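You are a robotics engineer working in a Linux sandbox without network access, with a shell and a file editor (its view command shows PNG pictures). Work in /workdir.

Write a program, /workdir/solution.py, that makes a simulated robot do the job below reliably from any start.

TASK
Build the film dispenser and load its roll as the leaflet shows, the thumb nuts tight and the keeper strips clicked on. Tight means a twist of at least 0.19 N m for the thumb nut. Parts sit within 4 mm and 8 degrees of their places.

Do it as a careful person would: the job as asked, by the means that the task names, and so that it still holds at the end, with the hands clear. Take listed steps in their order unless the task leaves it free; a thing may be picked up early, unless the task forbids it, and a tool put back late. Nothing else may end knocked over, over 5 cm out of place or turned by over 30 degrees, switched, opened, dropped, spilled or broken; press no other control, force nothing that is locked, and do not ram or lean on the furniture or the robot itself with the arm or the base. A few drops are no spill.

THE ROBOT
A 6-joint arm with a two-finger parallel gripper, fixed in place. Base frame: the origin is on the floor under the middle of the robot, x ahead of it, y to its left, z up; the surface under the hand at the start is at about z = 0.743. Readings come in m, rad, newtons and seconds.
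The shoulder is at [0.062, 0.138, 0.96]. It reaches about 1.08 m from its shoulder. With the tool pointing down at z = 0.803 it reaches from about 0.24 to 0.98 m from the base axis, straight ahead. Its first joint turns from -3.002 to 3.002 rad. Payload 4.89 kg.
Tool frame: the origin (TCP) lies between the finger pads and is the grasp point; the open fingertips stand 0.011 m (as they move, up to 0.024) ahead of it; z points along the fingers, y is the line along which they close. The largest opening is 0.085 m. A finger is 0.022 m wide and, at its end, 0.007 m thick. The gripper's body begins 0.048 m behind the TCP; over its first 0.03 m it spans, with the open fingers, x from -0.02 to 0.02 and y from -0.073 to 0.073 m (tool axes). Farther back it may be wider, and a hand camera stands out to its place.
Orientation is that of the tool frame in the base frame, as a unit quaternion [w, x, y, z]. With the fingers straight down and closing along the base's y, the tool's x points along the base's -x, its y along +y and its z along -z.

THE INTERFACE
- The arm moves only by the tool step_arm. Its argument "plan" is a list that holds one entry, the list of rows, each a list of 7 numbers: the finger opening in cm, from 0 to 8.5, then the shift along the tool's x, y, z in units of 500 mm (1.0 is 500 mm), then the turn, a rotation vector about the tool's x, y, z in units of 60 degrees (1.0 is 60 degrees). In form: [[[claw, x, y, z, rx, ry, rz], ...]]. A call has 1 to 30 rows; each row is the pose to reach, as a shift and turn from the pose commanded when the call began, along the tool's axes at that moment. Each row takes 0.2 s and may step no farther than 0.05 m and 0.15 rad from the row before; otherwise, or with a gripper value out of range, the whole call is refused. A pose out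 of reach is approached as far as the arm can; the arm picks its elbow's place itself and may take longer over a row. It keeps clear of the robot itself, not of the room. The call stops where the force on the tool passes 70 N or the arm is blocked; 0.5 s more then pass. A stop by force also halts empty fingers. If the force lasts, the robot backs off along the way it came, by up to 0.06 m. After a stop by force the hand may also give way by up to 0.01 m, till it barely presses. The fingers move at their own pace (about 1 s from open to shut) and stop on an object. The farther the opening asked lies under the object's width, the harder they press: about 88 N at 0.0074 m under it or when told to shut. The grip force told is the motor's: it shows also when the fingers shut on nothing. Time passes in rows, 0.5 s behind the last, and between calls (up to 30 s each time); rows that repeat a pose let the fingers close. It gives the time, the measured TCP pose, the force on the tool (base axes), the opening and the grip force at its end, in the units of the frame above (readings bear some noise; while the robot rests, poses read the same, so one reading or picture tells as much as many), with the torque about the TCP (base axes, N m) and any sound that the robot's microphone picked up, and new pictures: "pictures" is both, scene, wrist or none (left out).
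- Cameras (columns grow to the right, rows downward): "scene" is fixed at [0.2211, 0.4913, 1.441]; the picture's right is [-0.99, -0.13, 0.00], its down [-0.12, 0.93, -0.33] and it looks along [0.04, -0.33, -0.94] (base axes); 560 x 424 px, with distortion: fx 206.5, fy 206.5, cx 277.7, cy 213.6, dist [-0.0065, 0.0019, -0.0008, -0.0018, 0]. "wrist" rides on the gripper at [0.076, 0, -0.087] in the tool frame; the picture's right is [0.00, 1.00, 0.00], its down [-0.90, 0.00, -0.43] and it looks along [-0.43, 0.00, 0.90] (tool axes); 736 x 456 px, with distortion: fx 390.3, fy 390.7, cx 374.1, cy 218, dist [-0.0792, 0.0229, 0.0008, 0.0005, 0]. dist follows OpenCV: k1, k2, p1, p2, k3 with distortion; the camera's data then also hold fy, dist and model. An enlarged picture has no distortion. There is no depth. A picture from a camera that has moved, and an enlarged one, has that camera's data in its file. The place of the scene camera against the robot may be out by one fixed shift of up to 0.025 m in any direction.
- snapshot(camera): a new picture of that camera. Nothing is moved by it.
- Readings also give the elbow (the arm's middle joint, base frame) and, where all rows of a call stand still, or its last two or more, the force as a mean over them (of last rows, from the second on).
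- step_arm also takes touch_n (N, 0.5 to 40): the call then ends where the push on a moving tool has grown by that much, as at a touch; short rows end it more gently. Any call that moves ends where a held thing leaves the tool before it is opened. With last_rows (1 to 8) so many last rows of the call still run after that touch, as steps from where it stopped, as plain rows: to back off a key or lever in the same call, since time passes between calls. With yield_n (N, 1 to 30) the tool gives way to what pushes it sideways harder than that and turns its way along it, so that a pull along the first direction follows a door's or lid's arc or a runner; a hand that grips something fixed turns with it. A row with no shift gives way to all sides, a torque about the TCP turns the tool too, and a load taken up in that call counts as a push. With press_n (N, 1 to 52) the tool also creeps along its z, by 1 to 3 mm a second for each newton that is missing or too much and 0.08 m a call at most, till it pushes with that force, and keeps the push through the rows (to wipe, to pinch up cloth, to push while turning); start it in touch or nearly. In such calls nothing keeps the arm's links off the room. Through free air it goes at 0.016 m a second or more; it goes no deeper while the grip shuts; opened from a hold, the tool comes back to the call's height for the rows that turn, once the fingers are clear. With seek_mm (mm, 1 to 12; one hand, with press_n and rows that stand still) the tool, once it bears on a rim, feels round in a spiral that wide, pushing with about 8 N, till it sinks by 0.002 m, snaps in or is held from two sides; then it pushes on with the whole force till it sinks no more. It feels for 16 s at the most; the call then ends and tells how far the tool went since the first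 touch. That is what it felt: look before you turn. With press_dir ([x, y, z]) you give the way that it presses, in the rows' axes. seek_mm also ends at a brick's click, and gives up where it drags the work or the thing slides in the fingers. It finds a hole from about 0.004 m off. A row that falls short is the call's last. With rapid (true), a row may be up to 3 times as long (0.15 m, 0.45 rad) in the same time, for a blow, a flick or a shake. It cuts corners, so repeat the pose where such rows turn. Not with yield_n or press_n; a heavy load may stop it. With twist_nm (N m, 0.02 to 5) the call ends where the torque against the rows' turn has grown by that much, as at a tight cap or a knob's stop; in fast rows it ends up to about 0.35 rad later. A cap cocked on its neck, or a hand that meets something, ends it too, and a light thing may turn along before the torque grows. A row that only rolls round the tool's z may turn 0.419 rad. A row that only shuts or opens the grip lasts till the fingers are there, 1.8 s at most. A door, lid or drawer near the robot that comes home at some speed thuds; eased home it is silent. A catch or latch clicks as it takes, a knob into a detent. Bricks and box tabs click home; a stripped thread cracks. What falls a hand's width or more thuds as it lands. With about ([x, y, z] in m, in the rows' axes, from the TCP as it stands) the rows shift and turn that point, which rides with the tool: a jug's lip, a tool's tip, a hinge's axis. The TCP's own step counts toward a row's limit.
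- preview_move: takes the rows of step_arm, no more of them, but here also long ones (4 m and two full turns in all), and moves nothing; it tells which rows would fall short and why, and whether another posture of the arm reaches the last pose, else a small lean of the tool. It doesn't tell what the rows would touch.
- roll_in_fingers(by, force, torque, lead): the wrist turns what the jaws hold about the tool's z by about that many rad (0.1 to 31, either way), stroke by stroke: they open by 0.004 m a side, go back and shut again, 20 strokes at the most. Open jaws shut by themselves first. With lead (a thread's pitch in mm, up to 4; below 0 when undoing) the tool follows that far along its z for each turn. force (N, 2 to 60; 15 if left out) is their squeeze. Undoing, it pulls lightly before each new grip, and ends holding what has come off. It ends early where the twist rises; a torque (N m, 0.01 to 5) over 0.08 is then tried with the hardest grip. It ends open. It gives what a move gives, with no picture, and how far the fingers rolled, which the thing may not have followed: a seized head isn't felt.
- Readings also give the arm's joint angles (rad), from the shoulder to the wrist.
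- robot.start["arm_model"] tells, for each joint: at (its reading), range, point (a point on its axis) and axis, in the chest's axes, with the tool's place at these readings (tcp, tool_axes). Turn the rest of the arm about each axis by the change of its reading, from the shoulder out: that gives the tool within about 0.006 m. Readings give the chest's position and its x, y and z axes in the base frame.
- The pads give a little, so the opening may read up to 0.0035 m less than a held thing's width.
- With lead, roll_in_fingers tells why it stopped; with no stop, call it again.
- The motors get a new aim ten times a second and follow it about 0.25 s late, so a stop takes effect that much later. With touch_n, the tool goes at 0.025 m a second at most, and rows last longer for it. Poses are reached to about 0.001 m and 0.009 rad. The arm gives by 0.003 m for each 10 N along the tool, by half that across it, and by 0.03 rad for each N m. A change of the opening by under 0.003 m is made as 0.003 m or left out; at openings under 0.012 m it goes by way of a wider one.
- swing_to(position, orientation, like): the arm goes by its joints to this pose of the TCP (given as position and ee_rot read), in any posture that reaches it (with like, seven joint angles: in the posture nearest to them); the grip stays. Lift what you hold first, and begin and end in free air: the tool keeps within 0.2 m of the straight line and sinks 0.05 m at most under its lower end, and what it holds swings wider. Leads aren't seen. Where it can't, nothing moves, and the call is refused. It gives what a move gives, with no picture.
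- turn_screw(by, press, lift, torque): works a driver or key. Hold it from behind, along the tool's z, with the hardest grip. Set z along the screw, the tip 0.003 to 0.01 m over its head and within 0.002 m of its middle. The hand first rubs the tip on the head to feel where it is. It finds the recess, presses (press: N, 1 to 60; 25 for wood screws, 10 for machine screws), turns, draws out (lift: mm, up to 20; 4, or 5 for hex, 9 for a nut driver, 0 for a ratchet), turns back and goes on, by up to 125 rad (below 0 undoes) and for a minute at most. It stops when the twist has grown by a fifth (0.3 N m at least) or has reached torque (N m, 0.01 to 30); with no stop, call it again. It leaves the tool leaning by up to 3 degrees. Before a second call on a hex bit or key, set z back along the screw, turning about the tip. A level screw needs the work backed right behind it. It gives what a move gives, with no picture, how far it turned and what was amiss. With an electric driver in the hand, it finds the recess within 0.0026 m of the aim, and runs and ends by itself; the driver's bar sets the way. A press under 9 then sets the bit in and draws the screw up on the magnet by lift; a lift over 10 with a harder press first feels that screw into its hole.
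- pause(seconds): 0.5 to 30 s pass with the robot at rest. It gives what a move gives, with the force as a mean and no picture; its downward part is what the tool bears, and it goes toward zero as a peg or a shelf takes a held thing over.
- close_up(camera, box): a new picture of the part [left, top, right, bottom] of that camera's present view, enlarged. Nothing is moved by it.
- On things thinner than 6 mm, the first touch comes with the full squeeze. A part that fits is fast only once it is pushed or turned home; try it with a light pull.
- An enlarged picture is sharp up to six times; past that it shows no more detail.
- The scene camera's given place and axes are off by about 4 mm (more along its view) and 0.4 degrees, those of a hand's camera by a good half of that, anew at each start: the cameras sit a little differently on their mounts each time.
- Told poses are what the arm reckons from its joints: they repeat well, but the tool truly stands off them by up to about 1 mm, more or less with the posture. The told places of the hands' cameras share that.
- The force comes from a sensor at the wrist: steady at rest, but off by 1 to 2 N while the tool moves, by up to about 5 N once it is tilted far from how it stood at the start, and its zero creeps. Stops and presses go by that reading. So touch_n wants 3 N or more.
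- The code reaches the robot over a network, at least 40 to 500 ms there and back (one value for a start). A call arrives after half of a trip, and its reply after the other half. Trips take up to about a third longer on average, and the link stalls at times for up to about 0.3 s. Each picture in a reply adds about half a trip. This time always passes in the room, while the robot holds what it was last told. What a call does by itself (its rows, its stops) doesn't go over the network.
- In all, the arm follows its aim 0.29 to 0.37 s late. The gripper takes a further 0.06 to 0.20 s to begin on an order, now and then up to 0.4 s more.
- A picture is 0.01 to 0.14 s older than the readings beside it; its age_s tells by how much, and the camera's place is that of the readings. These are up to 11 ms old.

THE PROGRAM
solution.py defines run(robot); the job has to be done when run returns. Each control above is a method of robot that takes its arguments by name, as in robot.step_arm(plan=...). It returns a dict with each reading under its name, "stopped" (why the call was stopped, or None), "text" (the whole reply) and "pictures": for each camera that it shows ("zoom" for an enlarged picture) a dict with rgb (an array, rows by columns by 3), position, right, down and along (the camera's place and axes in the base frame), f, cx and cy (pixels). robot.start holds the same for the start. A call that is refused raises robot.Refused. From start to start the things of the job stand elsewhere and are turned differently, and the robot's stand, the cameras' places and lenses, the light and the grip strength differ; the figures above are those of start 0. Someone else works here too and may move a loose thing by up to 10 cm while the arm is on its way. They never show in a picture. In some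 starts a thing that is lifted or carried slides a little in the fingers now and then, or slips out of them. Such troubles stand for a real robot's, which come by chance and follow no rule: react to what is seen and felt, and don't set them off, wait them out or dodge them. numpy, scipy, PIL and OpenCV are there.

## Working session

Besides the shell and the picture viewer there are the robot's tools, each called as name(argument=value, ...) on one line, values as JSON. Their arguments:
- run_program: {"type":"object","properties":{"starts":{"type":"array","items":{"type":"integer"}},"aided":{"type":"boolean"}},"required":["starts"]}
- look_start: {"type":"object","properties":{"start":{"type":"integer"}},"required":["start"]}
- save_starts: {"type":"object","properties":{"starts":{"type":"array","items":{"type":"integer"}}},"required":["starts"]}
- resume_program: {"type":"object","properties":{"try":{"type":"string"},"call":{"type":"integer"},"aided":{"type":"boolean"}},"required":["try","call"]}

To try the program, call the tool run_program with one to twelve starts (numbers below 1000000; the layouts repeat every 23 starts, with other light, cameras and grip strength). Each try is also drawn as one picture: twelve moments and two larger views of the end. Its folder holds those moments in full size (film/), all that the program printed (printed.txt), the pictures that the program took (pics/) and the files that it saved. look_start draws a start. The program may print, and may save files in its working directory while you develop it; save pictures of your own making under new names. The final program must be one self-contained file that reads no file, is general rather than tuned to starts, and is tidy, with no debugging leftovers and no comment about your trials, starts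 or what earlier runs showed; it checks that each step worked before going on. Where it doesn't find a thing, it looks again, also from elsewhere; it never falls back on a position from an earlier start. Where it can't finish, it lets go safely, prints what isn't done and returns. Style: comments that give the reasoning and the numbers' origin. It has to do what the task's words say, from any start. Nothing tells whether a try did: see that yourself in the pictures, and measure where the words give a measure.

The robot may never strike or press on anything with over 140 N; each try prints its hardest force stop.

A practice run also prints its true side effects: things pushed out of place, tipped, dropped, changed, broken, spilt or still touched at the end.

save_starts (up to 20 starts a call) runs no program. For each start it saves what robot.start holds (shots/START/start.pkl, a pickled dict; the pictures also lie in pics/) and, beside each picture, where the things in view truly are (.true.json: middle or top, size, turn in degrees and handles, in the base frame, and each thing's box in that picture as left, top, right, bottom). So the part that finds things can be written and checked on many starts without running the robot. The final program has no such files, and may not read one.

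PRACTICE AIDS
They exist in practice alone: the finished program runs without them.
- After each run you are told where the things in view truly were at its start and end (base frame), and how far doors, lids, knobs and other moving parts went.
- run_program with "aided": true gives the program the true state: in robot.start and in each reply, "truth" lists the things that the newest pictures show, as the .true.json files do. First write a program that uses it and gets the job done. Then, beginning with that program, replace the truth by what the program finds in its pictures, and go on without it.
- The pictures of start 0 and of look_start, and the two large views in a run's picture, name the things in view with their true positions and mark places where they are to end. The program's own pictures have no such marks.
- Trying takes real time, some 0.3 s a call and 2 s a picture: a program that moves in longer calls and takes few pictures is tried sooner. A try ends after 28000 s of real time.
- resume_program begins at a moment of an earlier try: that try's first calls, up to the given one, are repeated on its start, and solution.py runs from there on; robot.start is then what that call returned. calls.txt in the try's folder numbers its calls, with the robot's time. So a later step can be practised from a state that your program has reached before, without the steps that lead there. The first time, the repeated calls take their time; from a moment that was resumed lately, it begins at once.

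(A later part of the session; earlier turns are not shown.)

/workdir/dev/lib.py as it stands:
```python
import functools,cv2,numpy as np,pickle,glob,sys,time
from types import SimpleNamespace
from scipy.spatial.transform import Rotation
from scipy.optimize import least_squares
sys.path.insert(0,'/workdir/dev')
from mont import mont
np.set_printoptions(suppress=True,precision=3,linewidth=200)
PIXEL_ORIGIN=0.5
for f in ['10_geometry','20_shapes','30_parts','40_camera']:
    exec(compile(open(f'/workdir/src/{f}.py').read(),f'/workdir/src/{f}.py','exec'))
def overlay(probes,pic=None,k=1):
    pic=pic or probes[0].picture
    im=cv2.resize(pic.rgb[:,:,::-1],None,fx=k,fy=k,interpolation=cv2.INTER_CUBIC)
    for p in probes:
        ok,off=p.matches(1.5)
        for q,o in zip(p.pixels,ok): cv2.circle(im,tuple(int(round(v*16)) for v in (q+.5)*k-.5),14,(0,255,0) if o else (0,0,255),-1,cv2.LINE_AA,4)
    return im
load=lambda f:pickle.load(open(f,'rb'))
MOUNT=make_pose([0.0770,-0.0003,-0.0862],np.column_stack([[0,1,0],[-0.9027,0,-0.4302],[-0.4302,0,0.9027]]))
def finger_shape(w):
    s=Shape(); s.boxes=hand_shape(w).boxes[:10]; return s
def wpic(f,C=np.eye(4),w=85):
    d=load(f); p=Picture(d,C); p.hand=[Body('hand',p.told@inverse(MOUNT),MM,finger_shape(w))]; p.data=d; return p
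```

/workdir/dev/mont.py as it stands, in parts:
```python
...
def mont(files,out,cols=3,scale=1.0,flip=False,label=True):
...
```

run_program(starts=[117,119,120,121,123,124,125,128,130,134,136,137], aided=true)

```text
start 117: the program ran to its end; ended at 50 s after 39 calls; force stops 0; side effects: none; picture: runs/025_start117/film.png
truly, at the start (base frame, m): dispenser base middle [0.635, 0.282, 0.758], turned -51.0 degrees; side cheek middle [0.446, 0.495, 0.765], turned -167.0 degrees; side cheek middle [0.498, 0.63, 0.765], turned 48.0 degrees; cradle roller middle [0.854, 0.076, 0.764], turned -36.0 degrees; guide bar middle [0.669, 0.005, 0.749], turned -34.0 degrees; cradle roller middle [0.888, 0.124, 0.764], turned -36.0 degrees; guide bar middle [0.823, 0.032, 0.759], turned -36.0 degrees; narrow film roll middle [0.987, 0.241, 0.767], turned 22.0 degrees; dish post middle [0.29, 0.587, 0.761], turned -89.0 degrees; cup dish middle [0.341, 0.434, 0.754], turned -117.0 degrees; thumb nut middle [0.255, 0.512, 0.752], turned -155.0 degrees; thumb nut middle [0.357, 0.57, 0.752], turned 123.0 degrees; thumb nut middle [0.336, 0.612, 0.752], turned 145.0 degrees; thumb nut middle [0.41, 0.604, 0.752], turned 75.0 degrees; keeper strip middle [0.439, 0.242, 0.749], turned 15.0 degrees; keeper strip middle [0.571, 0.108, 0.749], turned 45.0 degrees
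truly, at the end (base frame, m): dispenser base middle [0.635, 0.282, 0.758], turned -51.0 degrees; side cheek middle [0.446, 0.495, 0.765], turned -167.0 degrees; side cheek middle [0.498, 0.63, 0.765], turned 48.0 degrees; cradle roller middle [0.854, 0.076, 0.764], turned -36.0 degrees; guide bar middle [0.669, 0.005, 0.749], turned -34.0 degrees; cradle roller middle [0.888, 0.124, 0.764], turned -36.0 degrees; guide bar middle [0.823, 0.032, 0.759], turned -36.0 degrees; narrow film roll middle [0.987, 0.241, 0.767], turned 22.0 degrees; dish post middle [0.29, 0.587, 0.761], turned -89.0 degrees; cup dish middle [0.341, 0.434, 0.754], turned -117.0 degrees; thumb nut middle [0.255, 0.512, 0.752], turned -155.0 degrees; keeper strip middle [0.439, 0.242, 0.749], turned 15.0 degrees; keeper strip middle [0.571, 0.108, 0.749], turned 45.0 degrees; roller rest middle [0.866, 0.093, 0.75], turned -36.0 degrees

start 119: the program ran to its end; ended at 62 s after 39 calls; force stops 0; side effects: none; picture: runs/025_start119/film.png
truly, at the start (base frame, m): dispenser base middle [0.633, 0.393, 0.759], turned -49.0 degrees; side cheek middle [0.57, 0.633, 0.766], turned -73.0 degrees; side cheek middle [0.536, 0.813, 0.766], turned 116.0 degrees; cradle roller middle [0.846, 0.149, 0.766], turned -38.0 degrees; guide bar middle [0.783, 0.068, 0.76], turned -38.0 degrees; cradle roller middle [0.882, 0.195, 0.766], turned -38.0 degrees; guide bar middle [0.812, 0.106, 0.76], turned -38.0 degrees; narrow film roll middle [0.99, 0.283, 0.769], turned 25.0 degrees; dish post middle [0.358, 0.587, 0.762], turned 147.0 degrees; cup dish middle [0.411, 0.67, 0.755], turned -70.0 degrees; thumb nut middle [0.279, 0.73, 0.752], turned -103.0 degrees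; thumb nut middle [0.779, 0.484, 0.752], turned -16.0 degrees; thumb nut middle [0.283, 0.614, 0.752], turned 122.0 degrees; thumb nut middle [0.455, 0.862, 0.752], turned 144.0 degrees; keeper strip middle [0.367, 0.462, 0.749], turned -136.0 degrees; keeper strip middle [0.602, 0.169, 0.749], turned -143.0 degrees
truly, at the end (base frame, m): dispenser base middle [0.633, 0.393, 0.759], turned -49.0 degrees; side cheek middle [0.57, 0.633, 0.766], turned -73.0 degrees; side cheek middle [0.536, 0.813, 0.766], turned 116.0 degrees; cradle roller middle [0.846, 0.149, 0.766], turned -38.0 degrees; guide bar middle [0.783, 0.068, 0.76], turned -38.0 degrees; cradle roller middle [0.882, 0.195, 0.766], turned -38.0 degrees; guide bar middle [0.812, 0.106, 0.76], turned -38.0 degrees; narrow film roll middle [0.99, 0.283, 0.769], turned 25.0 degrees; dish post middle [0.358, 0.587, 0.762], turned 147.0 degrees; cup dish middle [0.411, 0.67, 0.755], turned -70.0 degrees; thumb nut middle [0.279, 0.73, 0.752], turned -103.0 degrees; thumb nut middle [0.779, 0.484, 0.752], turned -16.0 degrees; thumb nut middle [0.283, 0.614, 0.752], turned 122.0 degrees; thumb nut middle [0.455, 0.862, 0.752], turned 144.0 degrees; keeper strip middle [0.367, 0.462, 0.749], turned -136.0 degrees; keeper strip middle [0.602, 0.169, 0.749], turned -143.0 degrees

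start 120: the program ran to its end; ended at 63 s after 39 calls; force stops 0; side effects: none; picture: runs/025_start120/film.png
truly, at the start (base frame, m): dispenser base middle [0.704, 0.384, 0.748], turned -35.0 degrees; side cheek middle [0.519, 0.621, 0.755], turned 133.0 degrees; side cheek middle [0.655, 0.78, 0.755], turned 104.0 degrees; cradle roller middle [0.964, 0.192, 0.753], turned -37.0 degrees; guide bar middle [0.891, 0.024, 0.738], turned 124.0 degrees; cradle roller middle [0.996, 0.235, 0.753], turned -37.0 degrees; guide bar middle [0.935, 0.153, 0.747], turned -37.0 degrees; narrow film roll middle [1.052, 0.358, 0.758], turned -119.0 degrees; dish post middle [0.345, 0.533, 0.751], turned -139.0 degrees; cup dish middle [0.391, 0.467, 0.743], turned 46.0 degrees; thumb nut middle [0.309, 0.707, 0.74], turned -73.0 degrees; thumb nut middle [0.313, 0.613, 0.74], turned -116.0 degrees; thumb nut middle [0.43, 0.386, 0.74], turned 175.0 degrees; thumb nut middle [0.39, 0.568, 0.74], turned 45.0 degrees; keeper strip middle [0.575, 0.561, 0.738], turned 147.0 degrees; keeper strip middle [0.622, 0.249, 0.738], turned 53.0 degrees
truly, at the end (base frame, m): dispenser base middle [0.704, 0.384, 0.748], turned -35.0 degrees; side cheek middle [0.519, 0.621, 0.755], turned 133.0 degrees; side cheek middle [0.655, 0.78, 0.755], turned 104.0 degrees; cradle roller middle [0.964, 0.192, 0.753], turned -37.0 degrees; guide bar middle [0.891, 0.024, 0.738], turned 124.0 degrees; cradle roller middle [0.996, 0.235, 0.753], turned -37.0 degrees; guide bar middle [0.935, 0.153, 0.747], turned -37.0 degrees; narrow film roll middle [1.052, 0.358, 0.758], turned -119.0 degrees; dish post middle [0.345, 0.533, 0.751], turned -139.0 degrees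; cup dish middle [0.391, 0.467, 0.743], turned 46.0 degrees; thumb nut middle [0.309, 0.707, 0.74], turned -73.0 degrees; thumb nut middle [0.313, 0.613, 0.74], turned -116.0 degrees; thumb nut middle [0.43, 0.386, 0.74], turned 175.0 degrees; thumb nut middle [0.39, 0.568, 0.74], turned 45.0 degrees; keeper strip middle [0.575, 0.561, 0.738], turned 147.0 degrees; keeper strip middle [0.622, 0.249, 0.738], turned 53.0 degrees

start 121: the program ran to its end; ended at 47 s after 39 calls; force stops 0; side effects: none; picture: runs/025_start121/film.png
truly, at the start (base frame, m): dispenser base middle [0.585, 0.418, 0.75], turned -45.0 degrees; side cheek middle [0.285, 0.558, 0.757], turned 127.0 degrees; side cheek middle [0.514, 0.757, 0.757], turned -65.0 degrees; cradle roller middle [0.817, 0.169, 0.755], turned -27.0 degrees; guide bar middle [0.764, 0.048, 0.74], turned 158.0 degrees; cradle roller middle [0.843, 0.22, 0.755], turned -27.0 degrees; guide bar middle [0.793, 0.122, 0.749], turned -27.0 degrees; narrow film roll middle [1.009, 0.361, 0.757], turned -8.0 degrees; dish post middle [0.447, 0.58, 0.753], turned -170.0 degrees; cup dish middle [0.292, 0.75, 0.746], turned 74.0 degrees; thumb nut middle [0.574, 0.656, 0.742], turned -105.0 degrees; thumb nut middle [0.236, 0.633, 0.742], turned 176.0 degrees; thumb nut middle [0.621, 0.608, 0.742], turned -171.0 degrees; thumb nut middle [0.136, 0.672, 0.742], turned -152.0 degrees; keeper strip middle [0.358, 0.39, 0.74], turned 53.0 degrees; keeper strip middle [0.486, 0.276, 0.74], turned -117.0 degrees
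truly, at the end (base frame, m): dispenser base middle [0.585, 0.418, 0.75], turned -45.0 degrees; side cheek middle [0.285, 0.558, 0.757], turned 127.0 degrees; side cheek middle [0.514, 0.757, 0.757], turned -65.0 degrees; cradle roller middle [0.817, 0.169, 0.755], turned -27.0 degrees; guide bar middle [0.764, 0.048, 0.74], turned 158.0 degrees; cradle roller middle [0.843, 0.22, 0.755], turned -27.0 degrees; guide bar middle [0.793, 0.122, 0.749], turned -27.0 degrees; narrow film roll middle [1.009, 0.361, 0.757], turned -8.0 degrees; dish post middle [0.447, 0.58, 0.753], turned -170.0 degrees; thumb nut middle [0.574, 0.656, 0.742], turned -105.0 degrees; thumb nut middle [0.621, 0.608, 0.742], turned -171.0 degrees; keeper strip middle [0.358, 0.39, 0.74], turned 53.0 degrees; keeper strip middle [0.486, 0.276, 0.74], turned -117.0 degrees; roller rest middle [0.826, 0.187, 0.74], turned -27.0 degrees

start 123: the program ran to its end; ended at 49 s after 39 calls; force stops 0; side effects: none; picture: runs/025_start123/film.png
truly, at the start (base frame, m): dispenser base middle [0.634, 0.362, 0.759], turned -47.0 degrees; side cheek middle [0.414, 0.622, 0.766], turned 40.0 degrees; side cheek middle [0.424, 0.751, 0.766], turned 41.0 degrees; cradle roller middle [0.86, 0.129, 0.764], turned -41.0 degrees; guide bar middle [0.803, -0.003, 0.749], turned -17.0 degrees; cradle roller middle [0.896, 0.171, 0.764], turned -41.0 degrees; guide bar middle [0.827, 0.09, 0.759], turned -41.0 degrees; narrow film roll middle [1.016, 0.316, 0.765], turned 116.0 degrees; dish post middle [0.317, 0.573, 0.762], turned 93.0 degrees; cup dish middle [0.314, 0.416, 0.755], turned 161.0 degrees; thumb nut middle [0.543, 0.693, 0.752], turned 32.0 degrees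; thumb nut middle [0.483, 0.526, 0.752], turned -139.0 degrees; keeper strip middle [0.436, 0.32, 0.749], turned 32.0 degrees; keeper strip middle [0.562, 0.2, 0.749], turned 30.0 degrees; leaflet middle [0.807, 0.535, 0.868], turned -44.0 degrees
truly, at the end (base frame, m): dispenser base middle [0.634, 0.362, 0.759], turned -47.0 degrees; side cheek middle [0.414, 0.622, 0.766], turned 40.0 degrees; side cheek middle [0.424, 0.751, 0.766], turned 41.0 degrees; cradle roller middle [0.86, 0.129, 0.764], turned -41.0 degrees; guide bar middle [0.803, -0.003, 0.749], turned -17.0 degrees; cradle roller middle [0.896, 0.171, 0.764], turned -41.0 degrees; guide bar middle [0.827, 0.09, 0.759], turned -41.0 degrees; narrow film roll middle [1.016, 0.316, 0.765], turned 116.0 degrees; dish post middle [0.317, 0.573, 0.762], turned 93.0 degrees; cup dish middle [0.314, 0.416, 0.755], turned 161.0 degrees; thumb nut middle [0.483, 0.526, 0.752], turned -139.0 degrees; keeper strip middle [0.436, 0.32, 0.749], turned 32.0 degrees; keeper strip middle [0.562, 0.2, 0.749], turned 30.0 degrees; roller rest middle [0.873, 0.144, 0.75], turned -41.0 degrees

start 124: the program ran to its end; ended at 61 s after 39 calls; force stops 0; side effects: none; picture: runs/025_start124/film.png
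truly, at the start (base frame, m): dispenser base middle [0.666, 0.344, 0.753], turned 123.0 degrees; side cheek middle [0.552, 0.547, 0.76], turned 141.0 degrees; side cheek middle [0.396, 0.687, 0.76], turned -47.0 degrees; cradle roller middle [0.807, 0.105, 0.759], turned -50.0 degrees; guide bar middle [0.612, 0.125, 0.744], turned -54.0 degrees; cradle roller middle [0.852, 0.143, 0.759], turned -50.0 degrees; guide bar middle [0.798, -0.067, 0.744], turned -155.0 degrees; narrow film roll middle [1.006, 0.307, 0.759], turned -174.0 degrees; dish post middle [0.302, 0.509, 0.756], turned 38.0 degrees; cup dish middle [0.345, 0.444, 0.749], turned 162.0 degrees; thumb nut middle [0.264, 0.677, 0.747], turned -25.0 degrees; thumb nut middle [0.432, 0.807, 0.747], turned -67.0 degrees; thumb nut middle [0.436, 0.484, 0.747], turned -89.0 degrees; thumb nut middle [0.296, 0.572, 0.747], turned -66.0 degrees; keeper strip middle [0.483, 0.313, 0.744], turned 38.0 degrees; keeper strip middle [0.615, 0.152, 0.744], turned 35.0 degrees
truly, at the end (base frame, m): dispenser base middle [0.666, 0.344, 0.753], turned 123.0 degrees; side cheek middle [0.552, 0.547, 0.76], turned 141.0 degrees; side cheek middle [0.396, 0.687, 0.76], turned -47.0 degrees; cradle roller middle [0.807, 0.105, 0.759], turned -50.0 degrees; guide bar middle [0.612, 0.125, 0.744], turned -54.0 degrees; cradle roller middle [0.852, 0.143, 0.759], turned -50.0 degrees; guide bar middle [0.798, -0.067, 0.744], turned -155.0 degrees; narrow film roll middle [1.006, 0.307, 0.759], turned -174.0 degrees; dish post middle [0.302, 0.509, 0.756], turned 38.0 degrees; cup dish middle [0.345, 0.444, 0.749], turned 162.0 degrees; thumb nut middle [0.264, 0.677, 0.747], turned -25.0 degrees; thumb nut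 middle [0.432, 0.807, 0.747], turned -67.0 degrees; thumb nut middle [0.436, 0.484, 0.747], turned -89.0 degrees; thumb nut middle [0.296, 0.572, 0.747], turned -66.0 degrees; keeper strip middle [0.483, 0.313, 0.744], turned 38.0 degrees; keeper strip middle [0.615, 0.152, 0.744], turned 35.0 degrees

start 125: the program ran to its end; ended at 61 s after 39 calls; force stops 0; side effects: none; picture: runs/025_start125/film.png
truly, at the start (base frame, m): dispenser base middle [0.731, 0.51, 0.761], turned 134.0 degrees; side cheek middle [0.578, 0.736, 0.769], turned 138.0 degrees; side cheek middle [0.515, 0.89, 0.769], turned -48.0 degrees; cradle roller middle [0.897, 0.246, 0.766], turned -44.0 degrees; guide bar middle [0.826, 0.173, 0.76], turned -44.0 degrees; cradle roller middle [0.938, 0.288, 0.766], turned -44.0 degrees; guide bar middle [0.8, 0.117, 0.751], turned 138.0 degrees; narrow film roll middle [1.05, 0.281, 0.776], turned 144.0 degrees; dish post middle [0.578, 0.638, 0.764], turned -70.0 degrees; cup dish middle [0.408, 0.573, 0.757], turned 164.0 degrees; thumb nut middle [0.351, 0.761, 0.753], turned 148.0 degrees; thumb nut middle [0.364, 0.684, 0.753], turned 29.0 degrees; thumb nut middle [0.275, 0.667, 0.753], turned -27.0 degrees; thumb nut middle [0.457, 0.436, 0.753], turned 1.0 degrees; keeper strip middle [0.518, 0.457, 0.751], turned 43.0 degrees; keeper strip middle [0.595, 0.332, 0.751], turned 164.0 degrees
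truly, at the end (base frame, m): dispenser base middle [0.731, 0.51, 0.761], turned 134.0 degrees; side cheek middle [0.578, 0.736, 0.769], turned 138.0 degrees; side cheek middle [0.515, 0.89, 0.769], turned -48.0 degrees; cradle roller middle [0.897, 0.246, 0.766], turned -44.0 degrees; guide bar middle [0.826, 0.173, 0.76], turned -44.0 degrees; cradle roller middle [0.938, 0.288, 0.766], turned -44.0 degrees; guide bar middle [0.8, 0.117, 0.751], turned 138.0 degrees; narrow film roll middle [1.05, 0.281, 0.776], turned 144.0 degrees; dish post middle [0.578, 0.638, 0.764], turned -70.0 degrees; cup dish middle [0.408, 0.573, 0.757], turned 164.0 degrees; thumb nut middle [0.351, 0.761, 0.753], turned 148.0 degrees; thumb nut middle [0.364, 0.684, 0.753], turned 29.0 degrees; thumb nut middle [0.275, 0.667, 0.753], turned -27.0 degrees; thumb nut middle [0.457, 0.436, 0.753], turned 1.0 degrees; keeper strip middle [0.518, 0.457, 0.751], turned 43.0 degrees; keeper strip middle [0.595, 0.332, 0.751], turned 164.0 degrees

start 128: the program ran to its end; ended at 67 s after 39 calls; force stops 0; side effects: none; picture: runs/025_start128/film.png
truly, at the start (base frame, m): dispenser base middle [0.61, -0.298, 0.761], turned -128.0 degrees; side cheek middle [0.786, -0.144, 0.768], turned -129.0 degrees; side cheek middle [0.96, -0.1, 0.768], turned 156.0 degrees; cradle roller middle [0.543, -0.74, 0.762], turned 129.0 degrees; guide bar middle [0.384, -0.501, 0.763], turned -139.0 degrees; cradle roller middle [0.282, -0.41, 0.757], turned -120.0 degrees; guide bar middle [0.416, -0.538, 0.763], turned -139.0 degrees; narrow film roll middle [0.657, -0.492, 0.767], turned -123.0 degrees; dish post middle [0.89, 0.022, 0.764], turned 67.0 degrees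; cup dish middle [0.7, -0.035, 0.757], turned 5.0 degrees; thumb nut middle [0.765, 0.059, 0.755], turned 52.0 degrees; thumb nut middle [0.961, 0.047, 0.755], turned -33.0 degrees; thumb nut middle [0.885, -0.035, 0.755], turned -89.0 degrees; thumb nut middle [0.832, 0.08, 0.755], turned -173.0 degrees; keeper strip middle [0.566, -0.096, 0.752], turned -43.0 degrees; keeper strip middle [0.456, -0.248, 0.752], turned -39.0 degrees
truly, at the end (base frame, m): dispenser base middle [0.61, -0.298, 0.761], turned -128.0 degrees; side cheek middle [0.786, -0.144, 0.768], turned -129.0 degrees; side cheek middle [0.96, -0.1, 0.768], turned 156.0 degrees; cradle roller middle [0.543, -0.74, 0.762], turned 129.0 degrees; guide bar middle [0.384, -0.501, 0.763], turned -139.0 degrees; cradle roller middle [0.282, -0.41, 0.757], turned -120.0 degrees; guide bar middle [0.416, -0.538, 0.763], turned -139.0 degrees; narrow film roll middle [0.657, -0.492, 0.767], turned -123.0 degrees; dish post middle [0.89, 0.022, 0.764], turned 67.0 degrees; cup dish middle [0.7, -0.035, 0.757], turned 5.0 degrees; thumb nut middle [0.765, 0.059, 0.755], turned 52.0 degrees; thumb nut middle [0.961, 0.047, 0.755], turned -33.0 degrees; thumb nut middle [0.885, -0.035, 0.755], turned -89.0 degrees; thumb nut middle [0.832, 0.08, 0.755], turned -173.0 degrees; keeper strip middle [0.566, -0.096, 0.752], turned -43.0 degrees; keeper strip middle [0.456, -0.248, 0.752], turned -39.0 degrees

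start 130: the program ran to its end; ended at 55 s after 39 calls; force stops 0; side effects: none; picture: runs/025_start130/film.png
truly, at the start (base frame, m): dispenser base middle [0.574, 0.412, 0.755], turned -44.0 degrees; side cheek middle [0.453, 0.63, 0.762], turned 126.0 degrees; side cheek middle [0.331, 0.759, 0.762], turned 167.0 degrees; cradle roller middle [0.793, 0.218, 0.762], turned -47.0 degrees; guide bar middle [0.636, 0.157, 0.746], turned -41.0 degrees; cradle roller middle [0.834, 0.257, 0.762], turned -47.0 degrees; guide bar middle [0.765, 0.131, 0.756], turned 121.0 degrees; narrow film roll middle [1.004, 0.267, 0.762], turned 100.0 degrees; dish post middle [0.234, 0.549, 0.758], turned 2.0 degrees; cup dish middle [0.231, 0.651, 0.751], turned -54.0 degrees; thumb nut middle [0.643, 0.566, 0.748], turned 10.0 degrees; thumb nut middle [0.325, 0.566, 0.748], turned -50.0 degrees; thumb nut middle [0.435, 0.728, 0.748], turned 67.0 degrees; thumb nut middle [0.275, 0.464, 0.748], turned -3.0 degrees; keeper strip middle [0.455, 0.297, 0.746], turned -107.0 degrees; keeper strip middle [0.597, 0.142, 0.746], turned 44.0 degrees
truly, at the end (base frame, m): dispenser base middle [0.574, 0.412, 0.755], turned -44.0 degrees; side cheek middle [0.453, 0.63, 0.762], turned 126.0 degrees; side cheek middle [0.331, 0.759, 0.762], turned 167.0 degrees; cradle roller middle [0.793, 0.218, 0.762], turned -47.0 degrees; guide bar middle [0.636, 0.157, 0.746], turned -41.0 degrees; cradle roller middle [0.834, 0.257, 0.762], turned -47.0 degrees; guide bar middle [0.765, 0.131, 0.756], turned 121.0 degrees; narrow film roll middle [1.004, 0.267, 0.762], turned 100.0 degrees; dish post middle [0.234, 0.549, 0.758], turned 2.0 degrees;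 cup dish middle [0.231, 0.651, 0.751], turned -54.0 degrees; thumb nut middle [0.643, 0.566, 0.748], turned 10.0 degrees; thumb nut middle [0.325, 0.566, 0.748], turned -50.0 degrees; thumb nut middle [0.435, 0.728, 0.748], turned 67.0 degrees; thumb nut middle [0.275, 0.464, 0.748], turned -3.0 degrees; keeper strip middle [0.455, 0.297, 0.746], turned -107.0 degrees; keeper strip middle [0.597, 0.142, 0.746], turned 44.0 degrees

start 134: the program ran to its end; ended at 54 s after 39 calls; force stops 0; side effects: none; picture: runs/025_start134/film.png
truly, at the start (base frame, m): dispenser base middle [0.665, 0.316, 0.751], turned -50.0 degrees; side cheek middle [0.559, 0.553, 0.758], turned 145.0 degrees; side cheek middle [0.313, 0.577, 0.758], turned -67.0 degrees; cradle roller middle [0.685, 0.021, 0.746], turned -67.0 degrees; guide bar middle [0.777, 0.005, 0.75], turned -44.0 degrees; cradle roller middle [0.962, 0.106, 0.756], turned 140.0 degrees; guide bar middle [0.81, 0.04, 0.75], turned -44.0 degrees; narrow film roll middle [1.05, 0.162, 0.757], turned -82.0 degrees; dish post middle [0.407, 0.712, 0.754], turned -116.0 degrees; cup dish middle [0.37, 0.345, 0.746], turned 29.0 degrees; thumb nut middle [0.629, 0.664, 0.743], turned 145.0 degrees; thumb nut middle [0.23, 0.497, 0.743], turned 79.0 degrees; thumb nut middle [0.564, 0.178, 0.743], turned -150.0 degrees; thumb nut middle [0.297, 0.441, 0.743], turned -143.0 degrees; keeper strip middle [0.49, 0.261, 0.74], turned 39.0 degrees; keeper strip middle [0.622, 0.07, 0.74], turned 32.0 degrees
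truly, at the end (base frame, m): dispenser base middle [0.665, 0.316, 0.751], turned -50.0 degrees; side cheek middle [0.559, 0.553, 0.758], turned 145.0 degrees; side cheek middle [0.313, 0.577, 0.758], turned -67.0 degrees; cradle roller middle [0.685, 0.021, 0.746], turned -67.0 degrees; guide bar middle [0.777, 0.005, 0.75], turned -44.0 degrees; cradle roller middle [0.962, 0.106, 0.756], turned 140.0 degrees; guide bar middle [0.81, 0.04, 0.75], turned -44.0 degrees; narrow film roll middle [1.05, 0.162, 0.757], turned -82.0 degrees; dish post middle [0.407, 0.712, 0.754], turned -116.0 degrees; cup dish middle [0.37, 0.345, 0.746], turned 29.0 degrees; thumb nut middle [0.629, 0.664, 0.743], turned 145.0 degrees; thumb nut middle [0.23, 0.497, 0.743], turned 79.0 degrees; thumb nut middle [0.564, 0.178, 0.743], turned -150.0 degrees; thumb nut middle [0.297, 0.441, 0.743], turned -143.0 degrees; keeper strip middle [0.49, 0.261, 0.74], turned 39.0 degrees; keeper strip middle [0.622, 0.07, 0.74], turned 32.0 degrees

start 136: the program ran to its end; ended at 50 s after 39 calls; force stops 0; side effects: none; picture: runs/025_start136/film.png
truly, at the start (base frame, m): dispenser base middle [0.668, 0.401, 0.751], turned -42.0 degrees; side cheek middle [0.573, 0.654, 0.758], turned -35.0 degrees; side cheek middle [0.469, 0.779, 0.758], turned 121.0 degrees; cradle roller middle [0.865, 0.209, 0.757], turned -38.0 degrees; guide bar middle [0.798, 0.124, 0.752], turned -38.0 degrees; cradle roller middle [0.903, 0.257, 0.757], turned -38.0 degrees; guide bar middle [0.788, 0.099, 0.749], turned 148.0 degrees; narrow film roll middle [1.083, 0.302, 0.757], turned -107.0 degrees; dish post middle [0.402, 0.69, 0.754], turned 94.0 degrees; cup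 dish middle [0.33, 0.46, 0.748], turned -73.0 degrees; thumb nut middle [0.313, 0.682, 0.745], turned 100.0 degrees; thumb nut middle [0.508, 0.562, 0.745], turned -88.0 degrees; thumb nut middle [0.347, 0.62, 0.745], turned 74.0 degrees; thumb nut middle [0.243, 0.675, 0.745], turned -159.0 degrees; keeper strip middle [0.446, 0.383, 0.742], turned -114.0 degrees; keeper strip middle [0.636, 0.194, 0.742], turned 49.0 degrees
truly, at the end (base frame, m): dispenser base middle [0.668, 0.401, 0.751], turned -42.0 degrees; side cheek middle [0.573, 0.654, 0.758], turned -35.0 degrees; side cheek middle [0.469, 0.779, 0.758], turned 121.0 degrees; cradle roller middle [0.865, 0.209, 0.757], turned -38.0 degrees; guide bar middle [0.798, 0.124, 0.752], turned -38.0 degrees; cradle roller middle [0.903, 0.257, 0.757], turned -38.0 degrees; guide bar middle [0.788, 0.099, 0.749], turned 148.0 degrees; narrow film roll middle [1.083, 0.302, 0.757], turned -107.0 degrees; dish post middle [0.402, 0.69, 0.754], turned 94.0 degrees; cup dish middle [0.33, 0.46, 0.748], turned -73.0 degrees; thumb nut middle [0.313, 0.682, 0.745], turned 100.0 degrees; thumb nut middle [0.508, 0.562, 0.745], turned -88.0 degrees; thumb nut middle [0.347, 0.62, 0.745], turned 74.0 degrees; keeper strip middle [0.446, 0.383, 0.742], turned -114.0 degrees; keeper strip middle [0.636, 0.194, 0.742], turned 49.0 degrees; roller rest middle [0.878, 0.226, 0.743], turned -38.0 degrees

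start 137: the program ran to its end; ended at 58 s after 39 calls; force stops 0; side effects: none; picture: runs/025_start137/film.png
truly, at the start (base frame, m): dispenser base middle [0.62, 0.316, 0.753], turned -55.0 degrees; side cheek middle [0.434, 0.494, 0.76], turned 134.0 degrees; side cheek middle [0.453, 0.684, 0.76], turned -26.0 degrees; cradle roller middle [0.657, 0.017, 0.749], turned -39.0 degrees; guide bar middle [0.748, 0.024, 0.755], turned -43.0 degrees; cradle roller middle [0.864, 0.149, 0.76], turned -43.0 degrees; guide bar middle [0.783, 0.061, 0.755], turned -43.0 degrees; narrow film roll middle [0.943, 0.241, 0.764], turned -119.0 degrees; dish post middle [0.353, 0.385, 0.756], turned 161.0 degrees; cup dish middle [0.198, 0.534, 0.75], turned -119.0 degrees; thumb nut middle [0.248, 0.448, 0.747], turned -113.0 degrees; thumb nut middle [0.314, 0.438, 0.747], turned -170.0 degrees; thumb nut middle [0.281, 0.728, 0.747], turned -122.0 degrees; thumb nut middle [0.364, 0.598, 0.747], turned -167.0 degrees; keeper strip middle [0.396, 0.268, 0.744], turned 46.0 degrees; keeper strip middle [0.584, 0.119, 0.744], turned 44.0 degrees
truly, at the end (base frame, m): dispenser base middle [0.62, 0.316, 0.753], turned -55.0 degrees; side cheek middle [0.434, 0.494, 0.76], turned 134.0 degrees; side cheek middle [0.453, 0.684, 0.76], turned -26.0 degrees; cradle roller middle [0.657, 0.017, 0.749], turned -39.0 degrees; guide bar middle [0.748, 0.024, 0.755], turned -43.0 degrees; cradle roller middle [0.864, 0.149, 0.76], turned -43.0 degrees; guide bar middle [0.783, 0.061, 0.755], turned -43.0 degrees; narrow film roll middle [0.943, 0.241, 0.764], turned -119.0 degrees; dish post middle [0.353, 0.385, 0.756], turned 161.0 degrees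; cup dish middle [0.198, 0.534, 0.75], turned -119.0 degrees; thumb nut middle [0.248, 0.448, 0.747], turned -113.0 degrees; thumb nut middle [0.314, 0.438, 0.747], turned -170.0 degrees; thumb nut middle [0.281, 0.728, 0.747], turned -122.0 degrees; thumb nut middle [0.364, 0.598, 0.747], turned -167.0 degrees; keeper strip middle [0.396, 0.268, 0.744], turned 46.0 degrees; keeper strip middle [0.584, 0.119, 0.744], turned 44.0 degrees
```

```bash
cd /workdir; cat >> dev/lib.py <<'EOF'

def log_of(st):
    L=load(glob.glob(f'/workdir/runs/02[45]_start{st}/log.pkl')[0]); out=[]
    for tag,d,pose,T in L:
        if tag!='touch': d=dict(d); d['rgb']=cv2.imdecode(d['rgb'],1)
        out.append((tag,d,pose,T))
    return out
STARTS=[115,116,117,119,120,121,123,124,125,128,130,134,136,137]
EOF
cat dev/mont.py | head -20; python3 - <<'EOF'
exec(open('/workdir/dev/lib.py').read())
ims=[]
for st in STARTS[2:]:
    L=[l for l in log_of(st) if l[0]=='survey']
    ims.append(np.ascontiguousarray(L[3][1]['rgb'][::-1,::-1,::-1]))
mont(ims,'/workdir/pics/m.png',3,0.85)
EOF
```

```text
import sys,cv2,numpy as np
def mont(files,out,cols=3,scale=1.0,flip=False,label=True):
    ims=[cv2.imread(f) if isinstance(f,str) else f for f in files]
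    if flip: ims=[i[::-1,::-1].copy() for i in ims]
    ims=[cv2.resize(i,None,fx=scale,fy=scale,interpolation=cv2.INTER_AREA if scale<1 else cv2.INTER_CUBIC) for i in ims]
    h=max(i.shape[0] for i in ims); w=max(i.shape[1] for i in ims)
    rows=(len(ims)+cols-1)//cols
    W=np.zeros((rows*h,cols*w,3),np.uint8)
    for k,i in enumerate(ims):
        if label and isinstance(files[k],str): cv2.putText(i,'/'.join(files[k].split('/')[-3:])[-34:],(3,12),0,0.4,(0,255,255),1)
        W[k//cols*h:k//cols*h+i.shape[0],k%cols*w:k%cols*w+i.shape[1]]=i
    cv2.imwrite(out,W)
if __name__=='__main__':
    a=sys.argv[1:]
    mont(a[3:],'/workdir/pics/m.png',int(a[0]),float(a[1]),a[2]=='f')
```

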